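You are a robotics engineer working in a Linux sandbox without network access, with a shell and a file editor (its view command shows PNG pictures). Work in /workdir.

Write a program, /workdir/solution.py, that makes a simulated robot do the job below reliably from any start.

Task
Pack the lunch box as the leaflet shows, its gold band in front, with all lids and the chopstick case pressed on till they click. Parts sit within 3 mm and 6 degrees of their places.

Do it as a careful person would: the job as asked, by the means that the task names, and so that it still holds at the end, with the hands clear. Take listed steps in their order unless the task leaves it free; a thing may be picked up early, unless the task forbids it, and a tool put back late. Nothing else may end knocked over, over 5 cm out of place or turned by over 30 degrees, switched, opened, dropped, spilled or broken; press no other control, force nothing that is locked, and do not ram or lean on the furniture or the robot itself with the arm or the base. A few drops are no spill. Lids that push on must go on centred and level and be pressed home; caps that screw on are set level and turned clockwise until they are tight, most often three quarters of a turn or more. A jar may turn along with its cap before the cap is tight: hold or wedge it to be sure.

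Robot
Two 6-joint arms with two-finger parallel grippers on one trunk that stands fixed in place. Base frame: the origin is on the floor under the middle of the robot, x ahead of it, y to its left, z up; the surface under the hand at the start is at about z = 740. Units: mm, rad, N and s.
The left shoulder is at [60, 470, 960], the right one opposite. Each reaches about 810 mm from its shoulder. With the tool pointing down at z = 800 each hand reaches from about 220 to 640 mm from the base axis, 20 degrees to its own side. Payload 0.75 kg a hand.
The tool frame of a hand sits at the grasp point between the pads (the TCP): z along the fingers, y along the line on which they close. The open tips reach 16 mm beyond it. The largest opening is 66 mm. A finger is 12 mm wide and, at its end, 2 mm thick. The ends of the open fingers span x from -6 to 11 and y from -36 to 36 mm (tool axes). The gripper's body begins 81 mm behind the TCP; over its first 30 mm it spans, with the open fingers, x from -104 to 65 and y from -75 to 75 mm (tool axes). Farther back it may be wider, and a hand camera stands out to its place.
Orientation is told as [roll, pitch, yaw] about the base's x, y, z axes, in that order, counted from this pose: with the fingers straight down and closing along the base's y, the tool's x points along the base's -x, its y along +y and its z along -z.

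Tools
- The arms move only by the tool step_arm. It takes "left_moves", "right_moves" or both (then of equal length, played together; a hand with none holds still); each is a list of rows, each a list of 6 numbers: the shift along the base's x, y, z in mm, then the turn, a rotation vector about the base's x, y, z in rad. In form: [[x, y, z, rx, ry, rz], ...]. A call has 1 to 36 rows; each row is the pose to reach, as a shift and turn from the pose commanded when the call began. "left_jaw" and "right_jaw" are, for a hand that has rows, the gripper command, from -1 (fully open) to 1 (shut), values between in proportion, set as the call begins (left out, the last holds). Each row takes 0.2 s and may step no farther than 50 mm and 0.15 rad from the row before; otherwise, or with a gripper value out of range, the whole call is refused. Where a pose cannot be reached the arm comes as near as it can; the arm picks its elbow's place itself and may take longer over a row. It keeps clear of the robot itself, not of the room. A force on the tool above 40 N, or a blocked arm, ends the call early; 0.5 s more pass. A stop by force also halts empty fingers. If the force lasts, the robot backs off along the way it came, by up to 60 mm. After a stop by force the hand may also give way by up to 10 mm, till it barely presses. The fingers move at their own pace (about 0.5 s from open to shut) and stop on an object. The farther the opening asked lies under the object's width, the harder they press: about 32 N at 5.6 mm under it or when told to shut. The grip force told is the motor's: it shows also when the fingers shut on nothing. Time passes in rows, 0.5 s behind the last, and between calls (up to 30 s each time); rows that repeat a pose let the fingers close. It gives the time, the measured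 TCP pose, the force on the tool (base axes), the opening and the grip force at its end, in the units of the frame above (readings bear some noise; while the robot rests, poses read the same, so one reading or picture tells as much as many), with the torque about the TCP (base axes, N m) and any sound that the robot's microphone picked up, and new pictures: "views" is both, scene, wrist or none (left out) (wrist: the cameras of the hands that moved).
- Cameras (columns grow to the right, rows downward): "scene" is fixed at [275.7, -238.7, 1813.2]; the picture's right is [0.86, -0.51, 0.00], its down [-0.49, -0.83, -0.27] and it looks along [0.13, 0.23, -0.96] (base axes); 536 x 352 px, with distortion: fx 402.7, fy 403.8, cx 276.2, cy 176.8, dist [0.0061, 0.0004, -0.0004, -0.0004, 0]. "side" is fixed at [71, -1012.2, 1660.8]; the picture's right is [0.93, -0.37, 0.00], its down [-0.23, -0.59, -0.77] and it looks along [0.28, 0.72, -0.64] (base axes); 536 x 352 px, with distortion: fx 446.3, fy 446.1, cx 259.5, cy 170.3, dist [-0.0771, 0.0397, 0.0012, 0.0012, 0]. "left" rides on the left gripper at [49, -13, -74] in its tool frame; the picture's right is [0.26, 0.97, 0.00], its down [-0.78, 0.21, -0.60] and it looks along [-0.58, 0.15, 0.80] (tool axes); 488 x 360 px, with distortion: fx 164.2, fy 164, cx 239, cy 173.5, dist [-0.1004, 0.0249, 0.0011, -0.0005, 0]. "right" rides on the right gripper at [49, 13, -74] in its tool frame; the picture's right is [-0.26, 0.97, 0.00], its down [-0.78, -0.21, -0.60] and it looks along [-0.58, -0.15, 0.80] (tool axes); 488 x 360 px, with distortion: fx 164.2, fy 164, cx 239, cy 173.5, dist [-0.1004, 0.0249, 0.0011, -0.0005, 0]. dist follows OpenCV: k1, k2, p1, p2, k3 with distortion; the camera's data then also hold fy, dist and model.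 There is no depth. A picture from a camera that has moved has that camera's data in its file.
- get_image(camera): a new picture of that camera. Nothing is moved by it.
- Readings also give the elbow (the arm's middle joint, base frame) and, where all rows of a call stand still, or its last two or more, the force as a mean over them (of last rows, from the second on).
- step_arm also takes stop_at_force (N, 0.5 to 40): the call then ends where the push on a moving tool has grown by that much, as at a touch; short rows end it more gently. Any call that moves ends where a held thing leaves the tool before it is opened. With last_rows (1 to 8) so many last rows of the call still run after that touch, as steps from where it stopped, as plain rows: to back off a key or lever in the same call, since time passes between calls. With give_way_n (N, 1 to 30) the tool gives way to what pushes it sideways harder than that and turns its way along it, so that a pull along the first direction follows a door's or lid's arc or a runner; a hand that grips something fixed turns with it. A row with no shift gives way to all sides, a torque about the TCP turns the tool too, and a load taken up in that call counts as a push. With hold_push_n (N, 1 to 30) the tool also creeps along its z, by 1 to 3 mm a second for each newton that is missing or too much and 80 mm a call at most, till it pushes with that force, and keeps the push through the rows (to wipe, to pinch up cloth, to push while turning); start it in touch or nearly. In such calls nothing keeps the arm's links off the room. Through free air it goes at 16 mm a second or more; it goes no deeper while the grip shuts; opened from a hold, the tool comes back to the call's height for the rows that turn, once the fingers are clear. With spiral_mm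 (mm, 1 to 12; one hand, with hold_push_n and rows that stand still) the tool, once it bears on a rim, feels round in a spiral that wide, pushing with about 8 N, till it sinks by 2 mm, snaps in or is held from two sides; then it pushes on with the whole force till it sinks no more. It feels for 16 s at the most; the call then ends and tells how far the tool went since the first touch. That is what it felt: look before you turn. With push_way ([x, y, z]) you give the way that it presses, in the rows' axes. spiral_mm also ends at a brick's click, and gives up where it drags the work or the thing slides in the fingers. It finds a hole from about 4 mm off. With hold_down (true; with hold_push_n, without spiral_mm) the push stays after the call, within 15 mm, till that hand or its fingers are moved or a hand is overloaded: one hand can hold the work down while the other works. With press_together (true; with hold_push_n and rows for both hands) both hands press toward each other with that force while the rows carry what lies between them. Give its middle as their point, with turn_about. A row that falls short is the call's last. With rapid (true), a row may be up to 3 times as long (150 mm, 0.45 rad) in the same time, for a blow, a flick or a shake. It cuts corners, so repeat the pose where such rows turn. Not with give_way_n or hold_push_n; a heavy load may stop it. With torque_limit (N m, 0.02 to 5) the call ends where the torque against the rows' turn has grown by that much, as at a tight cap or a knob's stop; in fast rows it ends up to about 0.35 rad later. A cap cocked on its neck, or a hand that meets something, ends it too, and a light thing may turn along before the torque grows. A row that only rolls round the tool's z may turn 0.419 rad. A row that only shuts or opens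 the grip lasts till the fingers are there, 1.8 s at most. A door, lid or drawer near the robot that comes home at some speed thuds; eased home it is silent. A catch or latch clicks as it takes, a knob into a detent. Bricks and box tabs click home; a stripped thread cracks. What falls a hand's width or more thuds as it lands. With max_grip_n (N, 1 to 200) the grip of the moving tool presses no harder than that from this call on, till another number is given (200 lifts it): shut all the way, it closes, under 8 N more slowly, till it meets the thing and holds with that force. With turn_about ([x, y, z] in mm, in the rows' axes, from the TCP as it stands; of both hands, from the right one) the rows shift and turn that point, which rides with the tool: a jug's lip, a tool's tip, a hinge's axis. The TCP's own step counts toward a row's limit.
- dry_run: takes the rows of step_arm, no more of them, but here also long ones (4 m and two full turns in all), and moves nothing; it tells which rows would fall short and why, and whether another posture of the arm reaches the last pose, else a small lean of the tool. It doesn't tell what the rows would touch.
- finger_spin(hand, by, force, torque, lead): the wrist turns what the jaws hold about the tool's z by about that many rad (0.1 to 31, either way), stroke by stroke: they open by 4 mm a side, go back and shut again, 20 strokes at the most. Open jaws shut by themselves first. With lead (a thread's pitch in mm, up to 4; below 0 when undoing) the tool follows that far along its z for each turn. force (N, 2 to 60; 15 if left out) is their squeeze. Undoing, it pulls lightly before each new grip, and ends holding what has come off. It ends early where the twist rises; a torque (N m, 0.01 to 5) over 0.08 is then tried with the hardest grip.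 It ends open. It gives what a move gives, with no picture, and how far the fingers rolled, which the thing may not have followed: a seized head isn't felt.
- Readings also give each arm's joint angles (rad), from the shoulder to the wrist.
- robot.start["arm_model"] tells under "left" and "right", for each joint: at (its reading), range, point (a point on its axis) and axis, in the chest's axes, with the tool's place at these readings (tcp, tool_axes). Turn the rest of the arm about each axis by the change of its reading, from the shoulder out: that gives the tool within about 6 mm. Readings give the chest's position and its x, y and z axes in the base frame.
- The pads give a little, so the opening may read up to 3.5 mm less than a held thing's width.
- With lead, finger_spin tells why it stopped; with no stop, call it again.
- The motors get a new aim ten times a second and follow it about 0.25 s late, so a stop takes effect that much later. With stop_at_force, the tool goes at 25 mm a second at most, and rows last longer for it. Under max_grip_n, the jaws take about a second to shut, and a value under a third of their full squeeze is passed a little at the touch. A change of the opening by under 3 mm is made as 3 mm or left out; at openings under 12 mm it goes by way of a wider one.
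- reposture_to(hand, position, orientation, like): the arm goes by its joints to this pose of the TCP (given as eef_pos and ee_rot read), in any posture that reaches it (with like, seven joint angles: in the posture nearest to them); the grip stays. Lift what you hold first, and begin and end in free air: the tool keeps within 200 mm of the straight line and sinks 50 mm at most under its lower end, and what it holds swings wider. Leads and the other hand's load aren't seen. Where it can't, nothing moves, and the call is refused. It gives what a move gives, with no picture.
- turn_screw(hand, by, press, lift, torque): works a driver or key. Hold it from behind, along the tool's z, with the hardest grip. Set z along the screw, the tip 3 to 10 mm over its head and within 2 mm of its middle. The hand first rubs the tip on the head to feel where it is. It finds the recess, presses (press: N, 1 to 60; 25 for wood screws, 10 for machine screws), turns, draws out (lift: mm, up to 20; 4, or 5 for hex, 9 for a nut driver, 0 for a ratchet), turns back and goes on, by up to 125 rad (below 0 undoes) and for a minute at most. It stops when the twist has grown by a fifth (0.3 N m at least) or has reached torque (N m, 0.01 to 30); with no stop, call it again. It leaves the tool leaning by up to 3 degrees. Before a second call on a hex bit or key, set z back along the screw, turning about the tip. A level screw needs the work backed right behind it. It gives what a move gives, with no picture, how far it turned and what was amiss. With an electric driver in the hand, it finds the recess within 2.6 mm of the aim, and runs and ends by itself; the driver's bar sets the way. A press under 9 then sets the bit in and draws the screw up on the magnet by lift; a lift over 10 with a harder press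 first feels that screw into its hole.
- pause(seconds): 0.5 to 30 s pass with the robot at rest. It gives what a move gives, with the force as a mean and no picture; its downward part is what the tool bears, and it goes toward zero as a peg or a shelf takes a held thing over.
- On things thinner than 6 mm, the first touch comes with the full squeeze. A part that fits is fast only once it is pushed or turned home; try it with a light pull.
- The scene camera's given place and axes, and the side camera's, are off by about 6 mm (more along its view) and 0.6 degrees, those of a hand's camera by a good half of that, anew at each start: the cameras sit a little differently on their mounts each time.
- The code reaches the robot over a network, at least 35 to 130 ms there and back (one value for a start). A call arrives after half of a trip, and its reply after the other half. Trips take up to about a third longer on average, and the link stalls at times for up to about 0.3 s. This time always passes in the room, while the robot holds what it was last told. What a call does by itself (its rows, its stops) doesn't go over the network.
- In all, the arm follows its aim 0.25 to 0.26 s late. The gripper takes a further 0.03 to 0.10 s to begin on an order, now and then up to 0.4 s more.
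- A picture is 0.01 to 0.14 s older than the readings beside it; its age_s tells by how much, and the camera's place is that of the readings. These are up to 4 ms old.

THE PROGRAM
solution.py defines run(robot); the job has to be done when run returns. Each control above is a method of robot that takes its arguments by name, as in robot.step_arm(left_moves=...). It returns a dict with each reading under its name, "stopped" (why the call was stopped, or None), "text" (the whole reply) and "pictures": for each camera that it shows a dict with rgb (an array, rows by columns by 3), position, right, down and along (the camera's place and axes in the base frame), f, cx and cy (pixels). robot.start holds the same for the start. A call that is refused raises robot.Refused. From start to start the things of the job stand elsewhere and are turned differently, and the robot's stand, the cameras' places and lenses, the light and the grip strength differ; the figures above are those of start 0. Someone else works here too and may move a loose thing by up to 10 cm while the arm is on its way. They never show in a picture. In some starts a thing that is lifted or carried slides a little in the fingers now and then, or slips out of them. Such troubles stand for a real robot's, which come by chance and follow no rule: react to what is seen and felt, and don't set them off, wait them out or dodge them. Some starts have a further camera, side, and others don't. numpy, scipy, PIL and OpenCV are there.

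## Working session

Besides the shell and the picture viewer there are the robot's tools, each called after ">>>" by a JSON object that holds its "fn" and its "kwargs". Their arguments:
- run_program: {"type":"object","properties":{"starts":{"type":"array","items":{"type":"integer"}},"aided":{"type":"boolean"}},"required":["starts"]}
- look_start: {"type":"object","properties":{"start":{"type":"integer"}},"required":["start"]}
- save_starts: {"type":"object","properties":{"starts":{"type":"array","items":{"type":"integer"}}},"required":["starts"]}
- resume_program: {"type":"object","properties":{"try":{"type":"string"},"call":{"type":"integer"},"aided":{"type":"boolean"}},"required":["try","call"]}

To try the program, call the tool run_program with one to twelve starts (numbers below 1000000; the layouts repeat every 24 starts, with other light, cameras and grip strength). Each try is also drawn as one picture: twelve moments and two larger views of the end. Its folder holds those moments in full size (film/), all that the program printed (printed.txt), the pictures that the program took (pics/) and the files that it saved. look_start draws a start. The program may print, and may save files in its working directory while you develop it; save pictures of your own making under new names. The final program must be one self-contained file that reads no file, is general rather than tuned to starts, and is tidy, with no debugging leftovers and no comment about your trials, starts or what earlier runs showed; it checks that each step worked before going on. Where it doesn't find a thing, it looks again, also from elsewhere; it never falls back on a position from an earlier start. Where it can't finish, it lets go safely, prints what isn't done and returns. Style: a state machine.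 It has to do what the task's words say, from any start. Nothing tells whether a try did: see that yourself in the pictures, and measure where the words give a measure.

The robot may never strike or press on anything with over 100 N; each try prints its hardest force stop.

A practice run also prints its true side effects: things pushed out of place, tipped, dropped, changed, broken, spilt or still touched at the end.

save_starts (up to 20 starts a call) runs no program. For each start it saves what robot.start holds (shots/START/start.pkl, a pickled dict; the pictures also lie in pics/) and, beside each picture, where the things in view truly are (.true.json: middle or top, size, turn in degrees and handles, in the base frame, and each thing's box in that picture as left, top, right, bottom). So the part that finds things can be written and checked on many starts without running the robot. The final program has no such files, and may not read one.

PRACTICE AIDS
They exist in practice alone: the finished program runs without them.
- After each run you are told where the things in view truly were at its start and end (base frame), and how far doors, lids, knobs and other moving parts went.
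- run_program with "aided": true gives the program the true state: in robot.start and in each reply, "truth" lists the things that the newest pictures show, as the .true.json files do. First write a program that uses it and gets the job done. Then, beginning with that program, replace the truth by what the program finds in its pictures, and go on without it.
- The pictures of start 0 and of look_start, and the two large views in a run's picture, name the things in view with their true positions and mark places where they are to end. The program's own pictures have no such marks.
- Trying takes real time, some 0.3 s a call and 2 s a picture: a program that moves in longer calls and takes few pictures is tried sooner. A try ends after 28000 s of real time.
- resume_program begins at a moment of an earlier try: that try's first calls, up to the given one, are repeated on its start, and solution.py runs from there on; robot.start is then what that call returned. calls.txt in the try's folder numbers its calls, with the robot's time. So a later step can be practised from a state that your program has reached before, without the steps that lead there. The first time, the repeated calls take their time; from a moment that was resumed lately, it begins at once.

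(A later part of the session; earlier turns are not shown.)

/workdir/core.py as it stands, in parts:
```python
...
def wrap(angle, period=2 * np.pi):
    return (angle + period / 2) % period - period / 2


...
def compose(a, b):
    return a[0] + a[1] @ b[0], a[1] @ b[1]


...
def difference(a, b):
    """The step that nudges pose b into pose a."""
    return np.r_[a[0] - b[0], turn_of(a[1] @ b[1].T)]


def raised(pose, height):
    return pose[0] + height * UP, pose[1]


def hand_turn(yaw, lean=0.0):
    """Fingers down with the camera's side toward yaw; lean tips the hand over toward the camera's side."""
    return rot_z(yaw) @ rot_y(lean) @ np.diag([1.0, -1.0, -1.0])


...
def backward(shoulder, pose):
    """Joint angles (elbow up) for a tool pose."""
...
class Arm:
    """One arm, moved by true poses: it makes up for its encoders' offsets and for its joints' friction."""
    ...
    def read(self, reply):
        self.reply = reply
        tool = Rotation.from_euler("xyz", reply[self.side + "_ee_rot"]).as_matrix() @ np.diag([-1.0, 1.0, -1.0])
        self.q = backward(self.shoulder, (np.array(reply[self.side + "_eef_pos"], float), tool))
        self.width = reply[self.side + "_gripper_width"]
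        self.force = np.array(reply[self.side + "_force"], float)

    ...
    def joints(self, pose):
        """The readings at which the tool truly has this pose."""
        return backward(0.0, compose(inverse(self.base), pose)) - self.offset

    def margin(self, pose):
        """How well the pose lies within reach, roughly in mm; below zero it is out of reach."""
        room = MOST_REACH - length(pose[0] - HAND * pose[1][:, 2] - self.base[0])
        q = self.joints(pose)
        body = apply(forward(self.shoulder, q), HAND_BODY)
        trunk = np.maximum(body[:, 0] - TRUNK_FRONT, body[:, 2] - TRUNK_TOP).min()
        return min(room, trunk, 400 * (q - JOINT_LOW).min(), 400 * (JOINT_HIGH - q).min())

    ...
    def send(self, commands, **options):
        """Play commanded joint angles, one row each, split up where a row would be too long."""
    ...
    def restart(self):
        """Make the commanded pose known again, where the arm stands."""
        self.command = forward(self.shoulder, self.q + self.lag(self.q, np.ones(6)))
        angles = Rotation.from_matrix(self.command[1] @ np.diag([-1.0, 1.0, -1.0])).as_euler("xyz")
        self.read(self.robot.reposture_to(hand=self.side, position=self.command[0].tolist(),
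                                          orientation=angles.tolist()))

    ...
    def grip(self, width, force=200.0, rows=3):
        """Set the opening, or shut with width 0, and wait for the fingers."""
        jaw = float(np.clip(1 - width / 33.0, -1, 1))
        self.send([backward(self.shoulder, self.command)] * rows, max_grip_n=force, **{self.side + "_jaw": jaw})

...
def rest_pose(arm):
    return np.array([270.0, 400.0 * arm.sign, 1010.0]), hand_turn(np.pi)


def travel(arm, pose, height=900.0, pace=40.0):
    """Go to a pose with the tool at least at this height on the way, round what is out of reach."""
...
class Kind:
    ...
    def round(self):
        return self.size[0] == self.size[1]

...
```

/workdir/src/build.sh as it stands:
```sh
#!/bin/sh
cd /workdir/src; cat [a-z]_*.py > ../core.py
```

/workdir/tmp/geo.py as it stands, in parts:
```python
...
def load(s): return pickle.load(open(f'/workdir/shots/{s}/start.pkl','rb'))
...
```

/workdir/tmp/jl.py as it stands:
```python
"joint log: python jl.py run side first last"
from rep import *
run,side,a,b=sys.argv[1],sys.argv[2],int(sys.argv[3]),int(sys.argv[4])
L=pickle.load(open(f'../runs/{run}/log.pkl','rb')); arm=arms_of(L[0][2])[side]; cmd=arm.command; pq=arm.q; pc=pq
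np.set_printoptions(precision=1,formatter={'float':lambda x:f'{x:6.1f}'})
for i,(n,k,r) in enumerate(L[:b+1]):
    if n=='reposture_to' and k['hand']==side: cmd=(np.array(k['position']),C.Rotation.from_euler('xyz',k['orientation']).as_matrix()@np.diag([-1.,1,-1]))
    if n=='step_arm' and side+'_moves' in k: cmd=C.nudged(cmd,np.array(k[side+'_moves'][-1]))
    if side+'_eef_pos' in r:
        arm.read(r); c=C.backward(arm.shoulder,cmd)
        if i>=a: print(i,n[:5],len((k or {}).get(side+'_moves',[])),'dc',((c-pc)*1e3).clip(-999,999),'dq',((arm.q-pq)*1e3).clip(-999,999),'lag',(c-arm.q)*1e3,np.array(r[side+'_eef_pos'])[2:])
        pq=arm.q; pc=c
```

View /workdir/start0/pics/000_scene.png

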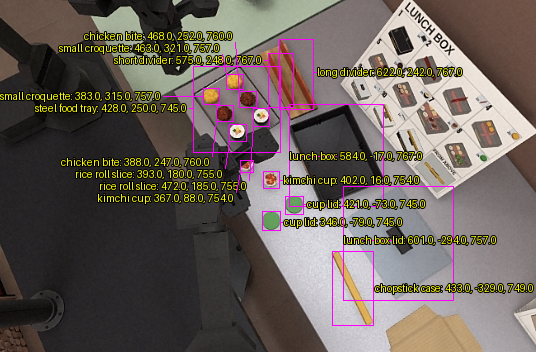

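```bash
cd /workdir/tmp; python jl.py 014_start7 right 128 210
```

```text
129 step_ 3 dc [   0.0    0.0    0.0    0.0    0.0    0.0] dq [  -2.4    3.7   -0.2    4.9    0.9    0.3] lag [  -0.9   -8.0   -4.9   -1.6    0.7    0.2] [ 832.2]
130 step_ 3 dc [  -9.7   79.8   18.8   -5.3 -100.6  -10.2] dq [  -7.9   75.9   17.6   -4.6 -101.8   -8.3] lag [  -2.7   -4.1   -3.7   -2.3    1.9   -1.7] [ 790.4]
131 step_ 2 dc [   4.2   32.0    0.0    0.0  -34.4    5.4] dq [  -0.1   33.3   -1.6   -0.8  -28.1   -0.7] lag [   1.6   -5.4   -2.1   -1.5   -4.4    4.4] [ 774.5]
132 step_ 1 dc [   0.5   -0.0  -24.4    6.4   14.9    0.5] dq [   0.4    2.5   -8.8    5.1    6.2    2.0] lag [   1.6   -7.9  -17.7   -0.2    4.3    2.8] [ 775.5]
133 step_ 1 dc [  -0.0   -0.0   18.9   -5.5    4.4   -0.0] dq [  -0.5   -0.2    5.8   -0.8    2.1   -0.4] lag [   2.1   -7.7   -4.6   -4.9    6.7    3.2] [ 774.2]
134 step_ 1 dc [   0.2    0.0  -20.3   -1.0  -10.9    0.0] dq [  -0.1    0.1  -13.8   -3.6   -0.2    0.6] lag [   2.3   -7.8  -11.1   -2.4   -4.0    2.5] [ 777.5]
135 step_ 9 dc [   0.0    0.0   -0.0    0.0    0.0    0.0] dq [   0.4    1.4   -2.5   -3.5   -4.0    2.3] lag [   1.9   -9.2   -8.6    1.1   -0.0    0.3] [ 777.4]
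136 step_ 3 dc [   0.8  -66.3   21.3    4.6   43.9   -5.0] dq [  -0.6  -36.8    8.1    6.6   43.4   -9.0] lag [   3.3  -38.7    4.6   -0.9    0.5    4.2] [ 793.6]
137 step_ 3 dc [  -0.1  -78.2  -46.7   -5.1  109.3    5.8] dq [   0.4  -78.8  -26.3   -5.3  104.1   12.0] lag [   2.9  -38.1  -15.8   -0.7    5.6   -1.9] [ 839.2]
138 step_ 17 dc [-748.8 -326.8  465.5   11.8 -126.7 -999.0] dq [-743.6 -358.4  464.3    8.5 -121.5 -999.0] lag [  -2.3   -6.4  -14.6    2.6    0.3   -4.9] [ 875.8]
139 pause 0 dc [   0.0    0.0    0.0    0.0    0.0    0.0] dq [   0.1    0.4   -1.1   -0.0    0.6    0.1] lag [  -2.3   -6.9  -13.5    2.6   -0.3   -5.0] [ 875.9]
141 step_ 3 dc [  -3.0   82.2   55.3    7.5 -117.6   -9.6] dq [  -0.2   76.1   43.8    5.1 -114.2  -13.2] lag [  -5.1   -0.8   -2.0    5.0   -3.7   -1.5] [ 835.7]
142 pause 0 dc [   0.0    0.0    0.0    0.0    0.0    0.0] dq [  -0.6    1.9    0.7    0.2   -2.5   -0.9] lag [  -4.5   -2.8   -2.6    4.8   -1.1   -0.6] [ 834.8]
144 step_ 7 dc [  -1.9   88.0   27.3    6.6 -117.8   -5.4] dq [  -2.9   86.7   26.7    6.6 -117.4   -4.3] lag [  -3.5   -1.4   -2.0    4.8   -1.5   -1.7] [ 795.3]
145 step_ 1 dc [  -0.0    3.0    0.0    0.6   -2.3    3.6] dq [  -0.3    3.2    0.2    0.3   -3.4   -0.8] lag [  -3.2   -1.6   -2.2    5.0   -0.4    2.7] [ 794.0]
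146 step_ 1 dc [   0.0    0.0    1.9    0.7    0.0    0.4] dq [  -0.1    2.0    0.1    0.3   -0.3    2.7] lag [  -3.1   -3.7   -0.5    5.4   -0.0    0.4] [ 793.2]
147 step_ 2 dc [  -0.0   11.3    0.8    0.5  -11.7   -3.9] dq [   0.2   13.3    0.4    0.3   -4.6   -0.4] lag [  -3.3   -5.6   -0.0    5.6   -7.1   -3.2] [ 788.0]
148 step_ 4 dc [  -0.0   -0.0    0.0    0.0   -0.0   -0.0] dq [  -0.1    0.2    1.0    0.1   -1.3   -0.2] lag [  -3.2   -5.8   -1.1    5.5   -5.9   -3.0] [ 787.7]
149 step_ 4 dc [  -0.0  -82.1  -25.7   -0.0   76.1    5.4] dq [  -1.9  -58.4  -14.1    4.1   68.0    0.1] lag [  -1.3  -29.5  -12.8    1.4    2.2    2.3] [ 813.4]
150 step_ 2 dc [   5.9  -51.2  -17.0   -9.4   68.2    1.6] dq [   1.6  -56.0  -10.8   -7.0   63.0    3.7] lag [   3.0  -24.6  -19.0   -0.9    7.4    0.3] [ 837.5]
151 step_ 3 dc [   0.0    0.0    0.0    0.0    0.0    0.0] dq [   2.4    0.4   -8.0   -3.0    9.6    2.9] lag [   0.6  -25.0  -11.0    2.1   -2.2   -2.7] [ 839.2]
152 pause 0 dc [   0.0    0.0    0.0    0.0    0.0    0.0] dq [   0.1   -1.1    0.5   -0.1   -1.4    0.1] lag [   0.5  -24.0  -11.4    2.2   -0.8   -2.8] [ 839.5]
154 step_ 1 dc [   0.0    0.0    0.0    0.0    0.0    0.0] dq [  -0.8    0.3   -1.6    2.4    1.3   -2.2] lag [   1.3  -24.2   -9.9   -0.2   -2.1   -0.5] [ 839.8]
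155 step_ 14 dc [ 751.0  546.0 -926.1  -24.5  327.3  -22.5] dq [ 753.3  525.5 -931.9  -22.3  330.7  -27.9] lag [  -1.0   -3.8   -4.0   -2.4   -5.5    4.9] [ 836.3]
156 pause 0 dc [   0.0    0.0    0.0    0.0    0.0    0.0] dq [  -0.1    0.3    2.3   -0.1   -4.7    1.6] lag [  -0.9   -4.1   -6.3   -2.3   -0.8    3.2] [ 835.5]
158 step_ 3 dc [   0.0   -0.0    0.0   -0.0    0.0    0.0] dq [  -0.6   -0.3    1.9    0.2   -1.5   -1.7] lag [  -0.3   -3.8   -8.2   -2.4    0.8    5.0] [ 835.1]
159 step_ 3 dc [  -8.0   75.1   -5.0   -0.0  -87.2    0.4] dq [  -7.3   72.4    2.4   -0.6  -87.0    0.2] lag [  -1.0   -1.2  -15.6   -1.8    0.5    5.1] [ 794.3]
160 step_ 1 dc [   4.6   -0.0   18.8    0.0    8.0    0.4] dq [   0.4    4.4    6.1   -1.8    2.5    1.4] lag [   3.2   -5.6   -3.0    0.0    6.0    4.2] [ 789.9]
161 step_ 1 dc [   1.0    0.0  -20.1    6.7    4.2    0.8] dq [  -0.5    0.8   -2.6    6.4    5.6   -0.8] lag [   4.8   -6.4  -20.5    0.2    4.6    5.7] [ 790.2]
162 step_ 1 dc [   0.8    0.0   -3.5   -5.9    0.0   -0.1] dq [   0.2    1.5   -5.5   -2.6   -5.2    2.9] lag [   5.3   -7.9  -18.5   -3.1    9.8    2.8] [ 791.0]
163 step_ 1 dc [   1.1   -0.0   -3.0   -1.2    4.1    0.0] dq [   2.3   -1.0    2.0   -2.3    3.9    3.5] lag [   4.1   -6.9  -23.4   -2.0   10.0   -0.8] [ 790.9]
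164 step_ 2 dc [   0.0   28.5   28.5    0.0  -47.7   -6.0] dq [  -0.1   26.0   12.4    0.6  -35.9   -7.6] lag [   4.2   -4.4   -7.4   -2.6   -1.8    0.9] [ 772.9]
165 step_ 1 dc [   0.0  -36.7  -15.4    0.0   -2.3    5.7] dq [  -0.1    1.9   -6.9   -0.4   -3.1    1.8] lag [   4.3  -42.9  -15.8   -2.2   -1.0    4.7] [ 773.9]
166 step_ 1 dc [   0.0   -0.2    0.0    0.0   13.3    0.8] dq [   1.5   -4.3   -2.0   -2.6    9.1    4.2] lag [   2.8  -38.8  -13.9    0.4    3.1    1.3] [ 776.8]
167 step_ 1 dc [   0.0   37.5   10.6    4.4   -7.3   -4.3] dq [  -0.2   -1.0    9.9    0.3  -10.9   -1.0] lag [   3.0   -0.3  -13.2    4.5    6.7   -2.0] [ 774.6]
168 step_ 9 dc [   0.0    0.0    0.0    0.0   -0.0   -0.0] dq [   0.7    9.8   -1.5    3.8    7.7   -1.4] lag [   2.3  -10.1  -11.7    0.7   -1.0   -0.6] [ 769.4]
169 step_ 4 dc [  -6.4  -69.6  -18.7   -4.6   44.0    0.0] dq [  -2.1  -41.7  -14.9   -2.9   37.7    0.4] lag [  -2.0  -38.0  -15.5   -1.1    5.3   -1.0] [ 797.1]
170 step_ 2 dc [   0.0  -51.8  -31.5    6.2   83.3   -2.1] dq [   0.2  -52.0  -25.8    5.7   82.7    0.6] lag [  -2.2  -37.8  -21.3   -0.5    6.0   -3.6] [ 833.5]
171 step_ 17 dc [-597.7 -572.2  918.7  -21.7 -310.2  202.6] dq [-597.0 -581.7  901.9  -24.5 -306.0  198.7] lag [  -2.8  -28.3   -4.4    2.3    1.8    0.3] [ 867.9]
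172 pause 0 dc [   0.0    0.0    0.0    0.0    0.0    0.0] dq [  -0.1   -0.4    0.6    0.0   -0.2   -0.1] lag [  -2.7  -27.9   -5.0    2.3    2.0    0.4] [ 867.9]
174 step_ 3 dc [   0.0  105.5   40.4    1.8 -119.3    2.7] dq [   1.0   83.3   33.2    0.4 -111.0    3.5] lag [  -3.7   -5.6    2.2    3.7   -6.3   -0.5] [ 827.0]
175 pause 0 dc [   0.0    0.0    0.0    0.0    0.0    0.0] dq [  -0.3    0.6    1.2    0.1   -1.7   -0.4] lag [  -3.4   -6.2    1.0    3.6   -4.5   -0.0] [ 826.5]
177 step_ 1 dc [   0.0    6.2    0.0   -7.1    1.4    2.1] dq [  -3.3    5.1    6.3    1.9   -7.4   -4.9] lag [  -0.1   -5.1   -5.4   -5.5    4.3    7.0] [ 823.0]
178 step_ 1 dc [   6.8  -24.4  -19.1   -1.7    6.1    1.9] dq [   4.5    0.8   -4.7   -9.0    3.9   12.8] lag [   2.2  -30.4  -19.7    1.9    6.4   -3.9] [ 823.7]
179 step_ 7 dc [  -6.4  112.1   35.3    0.0 -111.6    0.1] dq [  -3.6   84.4   18.6    2.7 -105.5   -8.8] lag [  -0.5   -2.6   -3.0   -0.8    0.3    5.0] [ 786.4]
180 step_ 3 dc [   6.0   13.8    1.4   -3.1  -14.8    3.6] dq [  -0.4   15.6    2.1    1.6  -15.8   -1.0] lag [   5.8   -4.4   -3.7   -5.4    1.3    9.6] [ 779.8]
181 step_ 4 dc [   0.0    0.0   -0.0   -0.0    0.0    0.0] dq [   1.1   -0.0    1.5   -3.4   -2.0    3.7] lag [   4.7   -4.4   -5.2   -2.0    3.3    6.0] [ 779.5]
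182 step_ 4 dc [   1.0  -82.7  -25.4    5.9   71.5    0.3] dq [   3.9  -55.2  -18.1   -3.7   74.0   12.7] lag [   1.8  -31.9  -12.5    7.6    0.9   -6.4] [ 805.1]
183 step_ 2 dc [  -6.2  -69.0  -21.4    2.7   90.4   -7.4] dq [  -2.8  -72.4  -14.4    8.9   80.7   -6.3] lag [  -1.7  -28.4  -19.5    1.4   10.5   -7.5] [ 837.1]
184 step_ 3 dc [   0.0    0.0    0.0   -0.0   -0.0   -0.0] dq [  -3.8   -1.6   -6.1    0.9    5.8   -7.2] lag [   2.1  -26.8  -13.5    0.4    4.8   -0.3] [ 839.2]
185 pause 0 dc [   0.0    0.0    0.0    0.0    0.0    0.0] dq [  -0.0   -0.7    0.3   -0.3   -0.6    0.2] lag [   2.1  -26.1  -13.8    0.7    5.4   -0.5] [ 839.4]
187 step_ 1 dc [   0.0    0.0   -0.0   -0.0   -0.0    0.0] dq [   0.8   -1.9    0.2   -1.9   -0.1    1.0] lag [   1.3  -24.2  -14.0    2.6    5.5   -1.5] [ 840.1]
188 step_ 8 dc [ 291.2   54.8  -33.5   29.3   79.0    8.6] dq [ 293.3   34.6  -46.4   33.9   84.3    4.9] lag [  -0.7   -4.0   -1.2   -2.0    0.2    2.3] [ 837.2]
189 pause 0 dc [   0.0    0.0    0.0    0.0    0.0    0.0] dq [  -1.2    0.6    2.3    0.2   -2.8   -1.5] lag [   0.5   -4.7   -3.5   -2.1    3.0    3.7] [ 836.4]
191 step_ 3 dc [   0.0    0.0    0.0    0.0   -0.0   -0.0] dq [  -0.1    0.5    1.1   -2.4   -1.1   -0.8] lag [   0.6   -5.2   -4.6    0.2    4.0    4.5] [ 835.9]
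192 step_ 4 dc [  -6.4  138.6   30.8   -4.6 -168.9    0.0] dq [  -2.7  135.8   24.8   -7.8 -158.7    7.3] lag [  -3.1   -2.4    1.4    3.4   -6.2   -2.8] [ 775.0]
193 step_ 2 dc [  -0.5   32.1    2.5    3.2  -35.2   -7.4] dq [   0.1   33.3    2.2    1.0  -36.3   -0.4] lag [  -3.7   -3.6    1.8    5.6   -5.1   -9.7] [ 761.0]
194 step_ 9 dc [   0.0    0.0    0.0    0.0    0.0    0.0] dq [   0.1    0.9    3.3    4.3   -5.7   -6.3] lag [  -3.8   -4.5   -1.5    1.2    0.6   -3.4] [ 760.0]
195 step_ 3 dc [  -0.6  -74.2  -21.0    0.0   60.3   -0.0] dq [  -0.8  -46.5   -6.7   -0.3   56.9   -3.5] lag [  -3.6  -32.2  -15.8    1.5    4.0    0.2] [ 780.3]
196 step_ 3 dc [  -0.0  -96.1  -20.1   -0.0  116.2    6.2] dq [  -1.8  -97.9  -18.0    3.7  113.7    3.4] lag [  -1.8  -30.3  -17.9   -2.2    6.5    2.9] [ 824.2]
197 step_ 7 dc [-182.5   59.5 -197.5   -1.0  163.3 -454.2] dq [-187.3   29.0 -191.6   -2.4  162.0 -454.3] lag [   3.0    0.2  -23.8   -0.9    7.8    3.0] [ 859.4]
198 pause 0 dc [   0.0    0.0    0.0    0.0    0.0    0.0] dq [   0.2    0.0   -1.3   -2.3    0.8    1.4] lag [   2.8    0.2  -22.6    1.4    7.0    1.6] [ 859.7]
200 step_ 3 dc [  -8.4   94.0   -0.3   24.2  -78.2  -19.4] dq [  -2.1   99.9   -9.2   18.6  -64.0  -11.5] lag [  -3.6   -5.7  -13.7    6.9   -7.2   -6.3] [ 817.8]
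201 pause 0 dc [   0.0    0.0    0.0    0.0    0.0    0.0] dq [  -1.3    1.3   -1.9    1.0   -2.9   -4.1] lag [  -2.3   -7.0  -11.7    5.9   -4.3   -2.2] [ 817.7]
203 step_ 1 dc [  -4.9   -0.0   -9.8   11.8   31.5  -10.4] dq [  -7.3   -0.9   -3.8   15.5   20.2  -14.1] lag [   0.1   -6.1  -17.7    2.2    7.1    1.5] [ 819.4]
204 step_ 7 dc [   3.7   89.1   26.0    0.0  -97.6   -0.0] dq [   0.8   88.8   13.1    0.4  -86.2   -1.0] lag [   3.0   -5.8   -4.9    1.8   -4.4    2.5] [ 776.2]
205 step_ 1 dc [   0.0   -0.0  -17.7   -0.0   -2.4    1.9] dq [   0.5    0.1   -1.4    1.7   -7.7   -0.4] lag [   2.5   -5.8  -21.2    0.1    0.9    4.8] [ 776.4]
206 step_ 2 dc [   0.0   10.8   -0.8   -1.8   -7.7    0.7] dq [   0.4    9.8   -4.7   -1.6   -6.5    0.8] lag [   2.2   -4.9  -17.2   -0.0   -0.3    4.7] [ 773.0]
207 step_ 4 dc [   0.0    0.0   -0.0    0.0    0.0    0.0] dq [  -0.7    3.0   -4.4   -1.8   -1.1    2.3] lag [   2.9   -7.9  -12.8    1.8    0.8    2.3] [ 772.6]
208 step_ 4 dc [   0.0  -79.4    0.0   -0.0   66.9    0.0] dq [   1.1  -51.6   -1.5   -1.1   66.3    2.6] lag [   1.7  -35.7  -11.2    2.9    1.4   -0.3] [ 796.6]
209 step_ 3 dc [   0.0  -76.5  -31.5    0.0  102.2    6.6] dq [  -0.7  -80.2  -24.3    1.9   94.2    0.8] lag [   2.4  -31.9  -18.4    1.0    9.4    5.5] [ 839.0]
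210 step_ 3 dc [  -0.0   -0.0    0.0   -0.0   -0.0   -0.0] dq [   1.1   -1.4   -2.5   -1.8    1.3    2.1] lag [   1.3  -30.6  -15.9    2.7    8.1    3.4] [ 840.2]
```

```bash
cd /workdir; cat > dev.py <<'EOF'
import numpy as np, core as C
def run(robot):
    for side in ('right','left'):
        arm=C.Arm(robot,side); arm.restart()
        P=(np.array([330.,130.*arm.sign,850.]),C.hand_turn(np.pi))
        C.travel(arm,P)
        say('A pauses')
        for i in range(4): arm.read(robot.pause(seconds=0.5))
        arm.read(robot.pause(seconds=5))
        say('A still 1')
        z=[[0]*6]
        for i in range(5): arm.read(robot.step_arm(**{side+'_moves':z}))
        say('A still 6')
        for i in range(4): arm.read(robot.step_arm(**{side+'_moves':z*6}))
        for i in range(2): arm.read(robot.pause(seconds=0.5))
        for name,rows in (('fast',[10,20,30,40]),('ease',[12,24,32,37,39,40]),('ease+2',[12,24,32,37,39,40,40,40])):
            say('B',name)
            for i in range(5):
                arm.read(robot.step_arm(**{side+'_moves':[[0,0,20,0,0,0],[0,0,40,0,0,0]]}))
                arm.read(robot.step_arm(**{side+'_moves':[[0,0,-d,0,0,0] for d in rows]}))
                arm.read(robot.pause(seconds=0.5))
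        C.travel(arm,C.rest_pose(arm))
EOF
cat > solution.py <<'EOF'
import sys; sys.path.insert(0,'/workdir')
import dev, harness
run=harness.wrap(dev.run)
EOF
sh src/build.sh
```

```text
(no output)
```

>>> {"fn": "run_program", "kwargs": {"starts": [7]}}

```text
start 7: the program ran to its end; ended at 177 s after 128 calls; force stops 0; side effects: none; picture: runs/015_start7/film.png
truly, at the start (base frame, mm): lunch box middle [462.0, -33.0, 767.0], turned -92.0 degrees; long divider middle [529.0, 234.0, 767.0], turned -95.0 degrees; short divider middle [481.0, 238.0, 767.0], turned -95.0 degrees; small croquette middle [306.0, 300.0, 757.0], turned -99.0 degrees; small croquette middle [385.0, 287.0, 757.0], turned -99.0 degrees; chicken bite middle [295.0, 232.0, 760.0], turned -99.0 degrees; chicken bite middle [374.0, 219.0, 760.0], turned -99.0 degrees; rice roll slice middle [284.0, 166.0, 755.0], turned -99.0 degrees; rice roll slice middle [363.0, 153.0, 755.0], turned -99.0 degrees; kimchi cup middle [259.0, -22.0, 754.0], turned -60.0 degrees; kimchi cup middle [297.0, 53.0, 754.0], turned 122.0 degrees; cup lid middle [254.0, -103.0, 745.0], turned -56.0 degrees; cup lid middle [330.0, -170.0, 745.0], turned -173.0 degrees; lunch box lid middle [465.0, -289.0, 757.0], turned -90.0 degrees; chopstick case middle [286.0, -327.0, 749.0], turned -75.0 degrees; steel food tray middle [335.0, 226.0, 745.0], turned -99.0 degrees
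truly, at the end (base frame, mm): lunch box middle [462.0, -33.0, 767.0], turned -92.0 degrees; long divider middle [529.0, 234.0, 767.0], turned -95.0 degrees; short divider middle [481.0, 238.0, 767.0], turned -95.0 degrees; small croquette middle [306.0, 300.0, 757.0], turned -99.0 degrees; small croquette middle [385.0, 287.0, 757.0], turned -99.0 degrees; chicken bite middle [295.0, 232.0, 760.0], turned -99.0 degrees; chicken bite middle [374.0, 219.0, 760.0], turned -99.0 degrees; rice roll slice middle [284.0, 166.0, 755.0], turned -99.0 degrees; rice roll slice middle [363.0, 153.0, 755.0], turned -99.0 degrees; kimchi cup middle [259.0, -22.0, 754.0], turned -60.0 degrees; kimchi cup middle [297.0, 53.0, 754.0], turned 122.0 degrees; cup lid middle [254.0, -103.0, 745.0], turned -56.0 degrees; cup lid middle [330.0, -170.0, 745.0], turned -173.0 degrees; lunch box lid middle [465.0, -289.0, 757.0], turned -90.0 degrees; chopstick case middle [286.0, -327.0, 749.0], turned -75.0 degrees; pizza box lid flap middle [408.0, -480.0, 741.0], turned to 0.0 degrees (shut 90.0, open 0.0)
truly, parts that move: pizza box lid flap turns from 90 (shut) to 0 (open) degrees: 0 at the start, 0 to 0 on the way, 0 at the end
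```

```bash
cd /workdir/tmp; python jl.py 015_start7 right 2 63 | cut -c1-16,62-200; python - <<'EOF'
import pickle
L=pickle.load(open('../runs/015_start7/log.pkl','rb'))
print(L[10][2]['text'])
print([round(e[2]['time_s'],2) for e in L[:24]])
EOF
```

```text
2 step_ 7 dc [ - -47.3  -43.5  697.4   -2.5 -679.3  -40.4] lag [  -0.5   -0.1   -2.9   -1.5   -4.4    0.0] [ 851.0]
3 pause 0 dc [     0.3    3.8    0.3   -1.5   -2.5   -1.0] lag [  -0.7   -3.9   -3.2   -0.0   -1.9    1.0] [ 849.3]
4 pause 0 dc [    -0.1   -0.3    1.2   -0.0   -1.0   -0.1] lag [  -0.6   -3.6   -4.5   -0.0   -1.0    1.1] [ 849.1]
5 pause 0 dc [     0.0   -0.0    0.9   -0.0   -0.8    0.0] lag [  -0.7   -3.6   -5.3   -0.0   -0.2    1.1] [ 848.9]
6 pause 0 dc [    -0.7    0.8   -0.2    1.8    0.7   -1.7] lag [   0.0   -4.4   -5.1   -1.9   -0.8    2.7] [ 848.6]
7 pause 0 dc [     0.2    1.0    1.0   -1.5   -0.5    1.0] lag [  -0.2   -5.5   -6.1   -0.4   -0.4    1.8] [ 847.9]
8 step_ 1 dc [     0.0    0.2    0.1   -0.0   -0.3    0.0] lag [  -0.2   -5.6   -6.2   -0.4   -0.1    1.8] [ 847.8]
9 step_ 1 dc [     0.0    0.2    0.1   -0.0   -0.3    0.0] lag [  -0.2   -5.8   -6.2   -0.4    0.2    1.8] [ 847.7]
10 step_ 1 dc [ [   0.0   -0.2    0.8   -0.0   -0.5    0.0] lag [  -0.2   -5.6   -7.0   -0.4    0.7    1.7] [ 847.6]
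11 step_ 1 dc [ [   0.0    0.2    0.1   -0.0   -0.3    0.0] lag [  -0.2   -5.8   -7.1   -0.4    1.0    1.7] [ 847.5]
12 step_ 1 dc [ [   0.0    0.0    0.0    0.0    0.0    0.0] lag [  -0.2   -5.8   -7.1   -0.4    1.0    1.7] [ 847.5]
13 step_ 6 dc [ [   0.6    0.7   -0.7   -0.7    0.8    1.0] lag [  -0.8   -6.4   -6.4    0.3    0.2    0.7] [ 847.4]
14 step_ 6 dc [ [  -0.1    0.1    0.6   -0.0   -0.7   -0.1] lag [  -0.7   -6.6   -6.9    0.3    0.9    0.9] [ 847.2]
15 step_ 6 dc [ [   0.2    0.0    0.4    0.0   -0.4    0.2] lag [  -0.8   -6.6   -7.3    0.3    1.2    0.7] [ 847.1]
16 step_ 6 dc [ [  -0.1    0.1    0.6   -0.0   -0.7   -0.1] lag [  -0.7   -6.7   -7.9    0.3    1.9    0.8] [ 846.9]
17 pause 0 dc [ [  -1.2    1.5   -1.0    1.8    0.8   -2.2] lag [   0.5   -8.2   -6.9   -1.5    1.2    3.0] [ 846.5]
18 pause 0 dc [ [   0.0    0.0    0.0    0.0    0.0    0.0] lag [   0.5   -8.2   -6.9   -1.5    1.2    3.0] [ 846.5]
19 step_ 2 dc [ [  -0.1  -40.6  -38.4   -1.6  104.7    2.4] lag [   0.6  -29.9  -17.5    0.2    7.8    0.5] [ 874.2]
20 step_ 4 dc [ [   0.4   36.7   31.2    0.7 -100.7    0.4] lag [   0.2   -4.3    0.3   -0.6   -2.8    0.3] [ 850.0]
21 pause 0 dc [ [   0.5    1.5    0.2   -0.0   -1.7    0.5] lag [  -0.2   -5.8    0.0   -0.6   -1.1   -0.2] [ 849.3]
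22 step_ 2 dc [ [  -0.1  -36.9  -33.2   -0.6  102.9   -0.2] lag [  -0.1  -31.2  -15.7    0.1    7.3   -0.2] [ 874.1]
23 step_ 4 dc [ [   0.1   35.0   32.1   -0.3 -100.5    0.7] lag [  -0.2   -3.9    1.1    0.3   -3.5   -0.7] [ 850.4]
24 pause 0 dc [ [   0.0    0.1    1.0   -0.0   -1.1    0.0] lag [  -0.3   -4.0    0.2    0.3   -2.4   -0.7] [ 850.1]
25 step_ 2 dc [ [  -0.6  -36.4  -32.5    0.3  102.3   -1.1] lag [   0.3  -29.9  -16.4    0.1    6.6    0.2] [ 874.5]
26 step_ 4 dc [ [   0.8   36.9   34.0   -0.3 -104.3    1.3] lag [  -0.5   -4.5   -1.4    0.3   -0.4   -1.0] [ 849.5]
27 pause 0 dc [ [   0.1    0.1    1.8   -0.0   -1.9    0.1] lag [  -0.6   -4.6   -3.2    0.3    1.6   -1.0] [ 849.0]
28 step_ 2 dc [ [  -0.8  -38.2  -33.8   -0.6  104.8   -0.9] lag [   0.2  -28.7  -18.4    1.0    8.0   -0.3] [ 874.5]
29 step_ 4 dc [ [  -0.0   34.1   35.3    0.6 -102.2    0.1] lag [   0.3   -0.5   -4.7    0.3   -1.0   -0.2] [ 850.4]
30 pause 0 dc [ [   0.5    1.3    1.0   -0.0   -2.3    0.5] lag [  -0.2   -1.7   -5.7    0.3    1.2   -0.7] [ 849.6]
31 step_ 2 dc [ [  -0.1  -35.5  -35.6    0.3  104.6   -0.6] lag [  -0.1  -28.5  -19.1    0.1    7.9   -0.3] [ 874.4]
32 step_ 4 dc [ [   0.2   34.7   33.8   -0.3 -102.0    0.7] lag [  -0.3   -1.0   -3.9    0.3   -1.4   -0.8] [ 850.4]
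33 pause 0 dc [ [   0.0    0.3    1.1   -0.0   -1.4    0.0] lag [  -0.4   -1.3   -5.0    0.3   -0.0   -0.8] [ 850.0]
34 step_ 2 dc [ [  -1.3  -34.3  -34.9    1.1  103.3   -2.2] lag [   0.9  -29.2  -19.0   -0.7    8.0    1.1] [ 874.1]
35 step_ 6 dc [ [   1.1   35.4   32.0   -1.1 -101.4    2.0] lag [  -0.2   -2.3   -2.0    0.3   -1.9   -0.7] [ 850.3]
36 pause 0 dc [ [   0.2    0.1    1.4   -0.0   -1.5    0.2] lag [  -0.4   -2.4   -3.4    0.3   -0.5   -0.9] [ 849.9]
37 step_ 2 dc [ [   0.1  -37.4  -31.3   -0.6  101.5   -0.0] lag [  -0.6  -27.3  -21.0    1.0    9.3   -1.1] [ 874.4]
38 step_ 6 dc [ [   0.2   38.0   30.7    0.6 -101.5    0.3] lag [  -0.7   -3.0   -2.7    0.3   -0.5   -1.2] [ 849.8]
39 pause 0 dc [ [   0.0    0.1    1.0   -0.0   -1.1    0.0] lag [  -0.8   -3.2   -3.7    0.3    0.6   -1.2] [ 849.5]
40 step_ 2 dc [ [  -0.1  -36.1  -30.5   -1.4   98.8    0.2] lag [  -0.7  -29.4  -22.1    1.9   13.1   -1.7] [ 873.2]
41 step_ 6 dc [ [  -0.3   37.1   27.2    1.4  -96.5   -0.6] lag [  -0.4   -4.2   -0.3    0.3   -1.7   -0.9] [ 849.9]
42 pause 0 dc [ [   0.0    0.5    1.2   -0.0   -1.6    0.0] lag [  -0.5   -4.7   -1.5    0.3   -0.1   -1.0] [ 849.4]
43 step_ 2 dc [ [   0.5  -38.9  -29.5   -1.4  100.6    0.8] lag [  -1.0  -28.0  -20.9    1.8   10.6   -2.0] [ 874.1]
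44 step_ 6 dc [ [  -0.3   38.2   28.1    1.4  -98.4   -0.5] lag [  -0.8   -3.9   -0.1    0.3   -2.3   -1.2] [ 850.1]
45 pause 0 dc [ [  -0.1   -0.1    1.3   -0.0   -1.2   -0.1] lag [  -0.7   -3.8   -1.4    0.3   -1.0   -1.1] [ 849.8]
46 step_ 2 dc [ [  -0.9  -36.4  -34.8    0.3  104.6   -1.4] lag [   0.2  -29.7  -15.6    0.1    5.6    0.1] [ 874.8]
47 step_ 6 dc [ [   0.8   38.1   33.1   -0.3 -104.6    1.3] lag [  -0.6   -5.5    0.3    0.3   -1.1   -1.0] [ 849.5]
48 pause 0 dc [ [   0.0    0.1    1.0   -0.0   -1.1    0.0] lag [  -0.6   -5.6   -0.6    0.3    0.0   -1.1] [ 849.2]
49 step_ 2 dc [ [   0.4  -38.2  -28.4   -1.4   98.8    0.7] lag [  -1.0  -29.7  -21.3    1.8   12.5   -1.9] [ 873.3]
50 step_ 8 dc [ [  -1.0   34.2   32.1    2.3  -97.9   -1.7] lag [  -0.0   -1.6   -4.4   -0.6   -0.9   -0.0] [ 850.0]
51 pause 0 dc [ [   0.1   -0.4    1.5   -0.0   -1.1    0.1] lag [  -0.1   -1.2   -5.9   -0.6    0.2   -0.1] [ 849.8]
52 step_ 2 dc [ [   0.3  -32.8  -39.7   -1.5  104.7    0.7] lag [  -0.4  -30.7  -15.2    1.0    6.8   -0.9] [ 874.5]
53 step_ 8 dc [ [  -0.3   34.1   36.4    0.6 -103.3   -0.2] lag [  -0.1   -2.4   -2.6    0.3   -1.2   -0.6] [ 850.1]
54 pause 0 dc [ [   0.5    0.6   -0.2   -1.5    1.2    1.2] lag [  -0.6   -3.0   -2.3    1.8   -2.4   -1.8] [ 849.9]
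55 step_ 2 dc [ [  -0.5  -39.1  -30.5    0.9  100.8   -1.4] lag [  -0.1  -26.3  -20.8    1.0    8.1   -0.6] [ 874.9]
56 step_ 8 dc [ [   0.3   39.6   29.5    0.6 -101.9    0.4] lag [  -0.3   -3.6   -1.4    0.3   -1.3   -0.8] [ 849.9]
57 pause 0 dc [ [   0.8    0.8   -0.2   -1.5    1.0    1.6] lag [  -1.1   -4.4   -1.1    1.8   -2.3   -2.4] [ 849.6]
58 step_ 2 dc [ [  -0.8  -38.0  -28.4    0.0   97.0   -1.2] lag [  -0.4  -28.7  -21.7    1.9   12.0   -1.3] [ 873.6]
59 step_ 8 dc [ [   0.4   36.8   30.1    1.4  -99.0    0.1] lag [  -0.7   -3.2   -2.8    0.3   -0.2   -1.2] [ 849.7]
60 pause 0 dc [ [  -0.1   -0.1    1.3   -0.0   -1.2   -0.1] lag [  -0.6   -3.1   -4.2    0.3    1.0   -1.1] [ 849.4]
61 step_ 2 dc [ [  -0.2  -35.1  -33.7   -0.6  101.5   -0.3] lag [  -0.4  -30.3  -19.5    1.0   10.7   -1.0] [ 873.5]
62 step_ 8 dc [ [   0.2   35.1   32.8    0.6 -100.7    0.3] lag [  -0.6   -3.2   -3.3    0.3    0.2   -1.1] [ 849.6]
63 pause 0 dc [ [   0.6    0.4    0.0   -1.5    1.1    1.4] lag [  -1.2   -3.6   -3.3    1.8   -0.9   -2.5] [ 849.4]
time_s: 15.8
left_eef_pos: [363.4, 205.2, 986.5]
left_ee_rot: [0.01, 0.012, -0.001]
left_force: [-0.2, -0.9, 0.0]
left_mean force: [-0.68, 0.27, -0.1]
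left_wrist_torque: [-0.01, -0.02, 0.02]
left_gripper_width: 65.9
left_grip_force: 0.0
left_joint angles: [0.717, 0.178, 0.0, 1.59, 0.002, 1.391, 0.714]
left_elbow: [143.9, 397.0, 1244.9]
right_eef_pos: [330.2, -132.0, 847.6]
right_ee_rot: [-0.004, 0.002, 0.002]
right_force: [-0.4, -0.7, 1.6]
right_mean force: [-0.56, -0.73, 2.47]
right_wrist_torque: [-0.07, 0.13, 0.01]
right_gripper_width: 65.9
right_grip_force: 0.1
right_joint angles: [0.897, 0.433, 0.0, 1.7, 0.0, 1.014, 0.895]
right_elbow: [172.0, -329.0, 1207.1]
right joints allow a turn about the tool's z of: [2.094, -3.84]
chest position: [0.1, 0.0, 960.0]
chest axes: [[1.0, 0.0, 0.0], [0.0, 1.0, 0.0], [0.0, 0.0, 1.0]]
[0.0, 1.3, 3.3, 4.4, 5.5, 6.7, 7.8, 13.4, 14.2, 15.0, 15.8, 16.6, 17.5, 19.3, 21.1, 22.9, 24.7, 25.8, 26.9, 28.0, 29.4, 30.5, 31.5, 32.9]
```

```bash
cd /workdir; cat > dev.py <<'EOF'
import numpy as np, core as C
SW=np.array([.014,.05,.04,.025,.03,.025])
def err(arm,pose): return C.difference(C.compose(arm.pose,(C.TIP,np.eye(3))),C.compose(pose,(C.TIP,np.eye(3))))*[1,1,1,1e3,1e3,1e3]
def run(robot):
    rng=np.random.default_rng(1); R=extra['R']=[]
    arms=[C.Arm(robot,s) for s in ('right','left')]
    for arm in arms: arm.restart(); C.travel(arm,C.rest_pose(arm))
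    for arm in arms:
        n=0
        while n<12:
            p=np.array([rng.uniform(260,480),arm.sign*rng.uniform(-60,330),rng.uniform(835,850)])
            P=(p,C.hand_turn(rng.uniform(-3.14,3.14),rng.choice([0,0,.2,.4])))
            H=C.raised(P,45)
            if min(arm.margin(P),arm.margin(C.raised(P,75)))<3: continue
            n+=1
            C.travel(arm,C.raised(H,10))
            goal=arm.joints(H); d=arm.joints(P)-goal
            way=np.where(abs(d)>.004,np.sign(d),1); E=[]
            prof=(1,1,.6,.3,.1,0) if n%2 else (1,.7,.45,.3,.2,.1,0,0)
            for k in range(3):
                lead=arm.lag(goal,way)
                arm.send([goal+lead-way*SW*s for s in prof])
                e=goal-arm.q; arm.trim[(way>0).astype(int),np.arange(6)]+=e*(1 if k==0 else .7)
                E.append((err(arm,H),e*1e3,(lead+e)*1e3))
            arm.way=way
            cmd=C.backward(arm.shoulder,arm.command); lead=cmd-arm.q
            rows=[arm.joints(C.raised(H,-s)) for s in (9,18,27,35,41,44,45)]
            arm.send([np.where(abs(d)>.004,q+lead,cmd) for q in rows])
            E.append((err(arm,P),(arm.joints(P)-arm.q)*1e3))
            arm.grip(0 if n%2 else 66,rows=6)
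            E.append((err(arm,P),(arm.joints(P)-arm.q)*1e3))
            R.append((arm.side,P,way,d,E))
        C.travel(arm,C.rest_pose(arm))
EOF
```

```text
(no output)
```

>>> {"fn": "run_program", "kwargs": {"starts": [7]}}

```text
start 7: the program ran to its end; ended at 398 s after 155 calls; force stops 0; side effects: none; picture: runs/016_start7/film.png
truly, at the start (base frame, mm): lunch box middle [462.0, -33.0, 767.0], turned -92.0 degrees; long divider middle [529.0, 234.0, 767.0], turned -95.0 degrees; short divider middle [481.0, 238.0, 767.0], turned -95.0 degrees; small croquette middle [306.0, 300.0, 757.0], turned -99.0 degrees; small croquette middle [385.0, 287.0, 757.0], turned -99.0 degrees; chicken bite middle [295.0, 232.0, 760.0], turned -99.0 degrees; chicken bite middle [374.0, 219.0, 760.0], turned -99.0 degrees; rice roll slice middle [284.0, 166.0, 755.0], turned -99.0 degrees; rice roll slice middle [363.0, 153.0, 755.0], turned -99.0 degrees; kimchi cup middle [259.0, -22.0, 754.0], turned -60.0 degrees; kimchi cup middle [297.0, 53.0, 754.0], turned 122.0 degrees; cup lid middle [254.0, -103.0, 745.0], turned -56.0 degrees; cup lid middle [330.0, -170.0, 745.0], turned -173.0 degrees; lunch box lid middle [465.0, -289.0, 757.0], turned -90.0 degrees; chopstick case middle [286.0, -327.0, 749.0], turned -75.0 degrees; steel food tray middle [335.0, 226.0, 745.0], turned -99.0 degrees
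truly, at the end (base frame, mm): lunch box middle [462.0, -33.0, 767.0], turned -92.0 degrees; long divider middle [529.0, 234.0, 767.0], turned -95.0 degrees; short divider middle [481.0, 238.0, 767.0], turned -95.0 degrees; small croquette middle [306.0, 300.0, 757.0], turned -99.0 degrees; small croquette middle [385.0, 287.0, 757.0], turned -99.0 degrees; chicken bite middle [295.0, 232.0, 760.0], turned -99.0 degrees; chicken bite middle [374.0, 219.0, 760.0], turned -99.0 degrees; rice roll slice middle [284.0, 166.0, 755.0], turned -99.0 degrees; rice roll slice middle [363.0, 153.0, 755.0], turned -99.0 degrees; kimchi cup middle [259.0, -22.0, 754.0], turned -60.0 degrees; kimchi cup middle [297.0, 53.0, 754.0], turned 122.0 degrees; cup lid middle [254.0, -103.0, 745.0], turned -56.0 degrees; cup lid middle [330.0, -170.0, 745.0], turned -173.0 degrees; lunch box lid middle [465.0, -289.0, 757.0], turned -90.0 degrees; chopstick case middle [286.0, -327.0, 749.0], turned -75.0 degrees; pizza box lid flap middle [408.0, -480.0, 741.0], turned to 0.0 degrees (shut 90.0, open 0.0)
truly, parts that move: pizza box lid flap turns from 90 (shut) to 0 (open) degrees: 0 at the start, 0 to 0 on the way, 0 at the end
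```

```bash
cd /workdir/tmp; cat > c1.py <<'EOF'
import pickle,numpy as np,sys
np.set_printoptions(precision=1,linewidth=200,formatter={'float':lambda x:f'{x:5.1f}'})
R=pickle.load(open(f'../runs/{sys.argv[1]}/extra.pkl','rb'))['R']
for side,P,way,d,E in R:
    print(side[0],' '.join(str(e[0][:3]) for e in E),'lag',E[2][2],''.join('+' if w>0 else '-' for w in way))
for par in (0,1):
  for k in range(len(R[0][4])):
    X=np.array([r[4][k][0] for r in R[par::2]]); Q=np.array([r[4][k][1] for r in R[par::2]])
    print(par,k,np.sqrt((X**2).mean(0)),np.sqrt((Q**2).mean(0)),Q.mean(0))
EOF
python c1.py 016_start7
```

```text
r [  2.2   0.5   1.1] [ -0.2   0.3   0.5] [ -0.4  -0.4   0.1] [ -0.2   0.3  -0.6] [ -1.2  -0.3  -2.4] lag [  3.6   1.6  -3.0   0.7   0.1   3.0] ++++-+
r [  0.1   0.2  -0.8] [  0.1  -0.0   0.1] [ -0.1   1.0   0.3] [ -0.3   1.4   0.8] [ -0.6   1.0  -0.1] lag [  1.3  -5.6   3.2  -1.1  -6.0   3.2] ++++-+
r [  1.1  -0.8   0.2] [ -0.9   0.5   0.1] [ -0.0  -0.1  -0.4] [  0.4   0.8   0.3] [ -0.5   0.3  -1.0] lag [  2.9  -4.1  -2.4   2.2  -1.8   0.9] ++++--
r [ -0.2   0.2  -0.3] [  0.3  -0.1  -0.8] [ -0.2  -0.3  -1.5] [ -0.3   0.7   2.3] [ -0.6   0.2   0.6] lag [  4.3  -8.0  -4.2  -2.2   1.1  -0.1] ++++-+
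r [  0.6   0.1   1.0] [ -2.0   0.5  -2.8] [  1.1  -0.9   1.2] [  0.5  -1.3  -0.5] [  0.1  -1.4  -1.6] lag [  2.6  -3.1  -8.1   4.1   4.1   2.4] ++++-+
r [  0.7   0.3   2.2] [ -0.2   0.3  -0.8] [  0.6   0.2   0.3] [ -0.4   0.1   0.1] [ -0.7  -0.0  -0.4] lag [  4.6  -4.1  -0.8  -2.6   0.1   4.4] ++++-+
r [  0.5   0.3   0.6] [  0.1  -0.1   0.0] [ -1.4   0.7  -0.5] [ -1.4   0.7   0.7] [ -1.5   0.2  -0.7] lag [  1.4  -3.5  -0.9  -1.4  -1.1  -0.7] ++++-+
r [ -0.4  -0.9  -2.6] [  0.2  -0.3   0.8] [  1.2   0.9   0.9] [ -0.6   0.2   0.5] [ -1.3  -0.3  -0.3] lag [  3.8  -6.0  -2.0  -3.1   0.6   0.5] +++--+
r [ -0.7   0.2   1.6] [  1.5   0.3   0.3] [ -0.2   0.6   0.6] [ -1.5   0.6  -1.3] [ -1.7   0.6  -2.1] lag [  0.8  -3.7   2.3   5.2  -6.8  -1.9] ++++--
r [  0.7  -0.8  -0.6] [ -0.4   0.8  -0.4] [ -0.0   0.3   0.4] [ -0.2   0.2  -0.2] [ -0.6  -0.4  -1.4] lag [  2.5  -2.9  -1.0  -5.0  -1.2   0.1] +++--+
r [ -0.0   0.9  -0.5] [ -0.1  -1.2  -0.2] [ -0.7   0.7   0.7] [ -1.3   2.3   1.1] [ -1.7   1.7  -0.4] lag [  0.9  -4.8   1.7   4.5  -6.7  -4.3] ++++--
r [  0.4  -0.5   0.2] [ -0.0   0.8  -0.5] [ -0.5   0.2  -1.5] [  1.0   0.1   1.8] [ -0.1  -0.1   0.0] lag [  3.0  -5.2  -3.3   0.2   0.9  -3.5] ++++--
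l [  0.7  -1.1  -0.3] [ -0.8   0.7  -0.1] [ -0.2   0.1  -0.1] [ -0.3   0.2   0.4] [ -0.8   0.7  -0.9] lag [  2.7  -4.6  -6.2   3.2   3.2   3.9] ++++-+
l [ -0.9   0.1  -0.5] [  0.6  -0.7   1.5] [  1.4   0.8  -0.4] [ -0.3   1.1   0.5] [ -0.8   1.4  -1.1] lag [  1.2  -7.8   2.3  -3.7  -2.7   0.2] +++--+
l [ -0.6   0.7   0.8] [  0.0  -0.1  -0.4] [  1.6  -0.5   0.4] [ -0.6   0.9   0.1] [ -0.4   1.3  -0.6] lag [  0.0  -2.6   0.3   1.7  -0.6  -0.8] ++++-+
l [ -1.0  -0.6  -1.2] [ -0.1   0.3  -0.9] [  0.0  -0.4   0.7] [ -0.0   0.7   0.3] [ -0.3   2.0  -3.3] lag [  2.4  -6.7  -2.1   5.0  -2.3  -5.4] ++++--
l [  0.4   0.4   0.7] [ -0.2   0.2  -0.9] [ -1.2   0.6  -1.6] [  1.2  -1.5   2.1] [  1.5   0.2  -2.2] lag [  4.5  -4.3 -13.5   0.2   1.4   5.3] ++++-+
l [  2.0  -0.7   1.2] [  0.1  -1.0   0.2] [  0.4   0.2   0.0] [ -0.5   0.4   0.1] [ -0.9   1.5  -1.4] lag [  2.2  -5.7   0.2   1.1  -2.4   2.6] ++++-+
l [ -2.0   0.6  -3.6] [  1.3  -1.5   3.8] [  0.7  -0.3  -0.2] [ -0.7   0.8  -1.8] [ -0.8   1.0  -3.6] lag [  2.3 -13.5   8.4   4.9  -7.6  -4.8] ++++--
l [  0.0  -0.0   2.4] [ -0.1   0.7   0.3] [  0.1  -0.0  -0.5] [  0.3   0.1  -0.3] [  0.4   1.7  -1.8] lag [  3.4  -1.5  -4.9   3.2   3.7   8.0] ++++-+
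l [ -0.2  -0.0   0.3] [  0.1   0.3  -0.5] [  0.2  -0.4   0.7] [ -0.2   0.4  -0.3] [ -0.6   1.8  -2.0] lag [  5.5  -1.5   0.2  -1.4  -3.6   7.3] ++++-+
l [  0.1   0.9  -2.3] [ -0.1   0.4  -0.2] [ -0.3  -1.3   0.8] [ -0.8  -0.4   0.2] [ -0.7   0.7  -1.0] lag [  4.1  -5.7  -0.6   2.3  -1.8   1.8] ++++-+
l [ -0.0  -0.3   2.0] [  0.4   0.0   0.6] [  0.1  -1.0  -0.1] [ -1.1  -0.4  -0.3] [ -1.2   0.6  -1.3] lag [  6.0  -2.1  -0.7  -5.8  -0.5   2.4] +++--+
l [  1.6   0.4   0.3] [ -1.4  -0.1  -0.2] [ -0.1  -0.7   0.1] [ -1.1   0.1   0.5] [ -1.2   0.9  -1.1] lag [  3.9  -0.1   0.3   4.0  -0.9  -3.4] ++++--
0 0 [  1.0   0.6   1.4   3.5   4.6   2.6] [  1.4   4.5   4.9   2.6   3.9   3.8] [ -0.1   1.7  -1.2   1.4   1.2  -0.2]
0 1 [  0.9   0.7   1.4   3.5   3.2   2.4] [  2.2   2.1   3.0   3.2   2.0   3.7] [ -0.4  -0.6   1.2   0.1  -1.0  -0.6]
0 2 [  0.8   0.6   0.7   2.9   2.6   2.9] [  2.1   2.5   3.9   3.3   3.4   3.3] [  0.2  -0.5   1.3  -0.9  -1.3   1.0]
0 3 [  0.9   1.0   1.0   2.8   2.8   3.0] [  1.8   1.8   4.9   3.6   3.6   3.3] [ -0.3  -0.2   0.3  -2.0  -1.2   1.4]
0 4 [  1.1   1.0   1.8   4.2   3.4   4.5] [  1.3   4.0   7.1   4.9   5.7   4.4] [ -0.5  -2.0  -2.8  -3.3   2.1   1.1]
1 0 [  0.9   0.6   1.5   2.4   3.6   4.5] [  1.8   3.9   3.9   1.6   3.4   3.3] [  0.4  -0.7   0.9  -0.9  -0.1  -0.3]
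1 1 [  0.5   0.6   0.7   3.4   2.9   3.2] [  1.3   2.2   2.7   3.5   3.3   3.7] [  0.2   0.7  -1.1  -0.3   1.6   0.3]
1 2 [  0.6   0.6   0.8   1.6   2.4   2.8] [  1.6   2.3   4.0   1.6   3.7   2.2] [ -0.1  -1.1   1.6  -0.1  -0.4  -0.3]
1 3 [  0.6   0.6   0.9   2.3   2.8   3.1] [  1.6   2.3   4.9   2.3   6.0   3.7] [ -0.8   0.2   1.6   0.5  -3.9  -2.6]
1 4 [  0.8   1.1   1.4   3.8   2.4   4.1] [  1.7   2.1   3.9   3.0   2.7   4.3] [ -0.9  -1.0  -2.2  -0.9  -0.2  -0.9]
```

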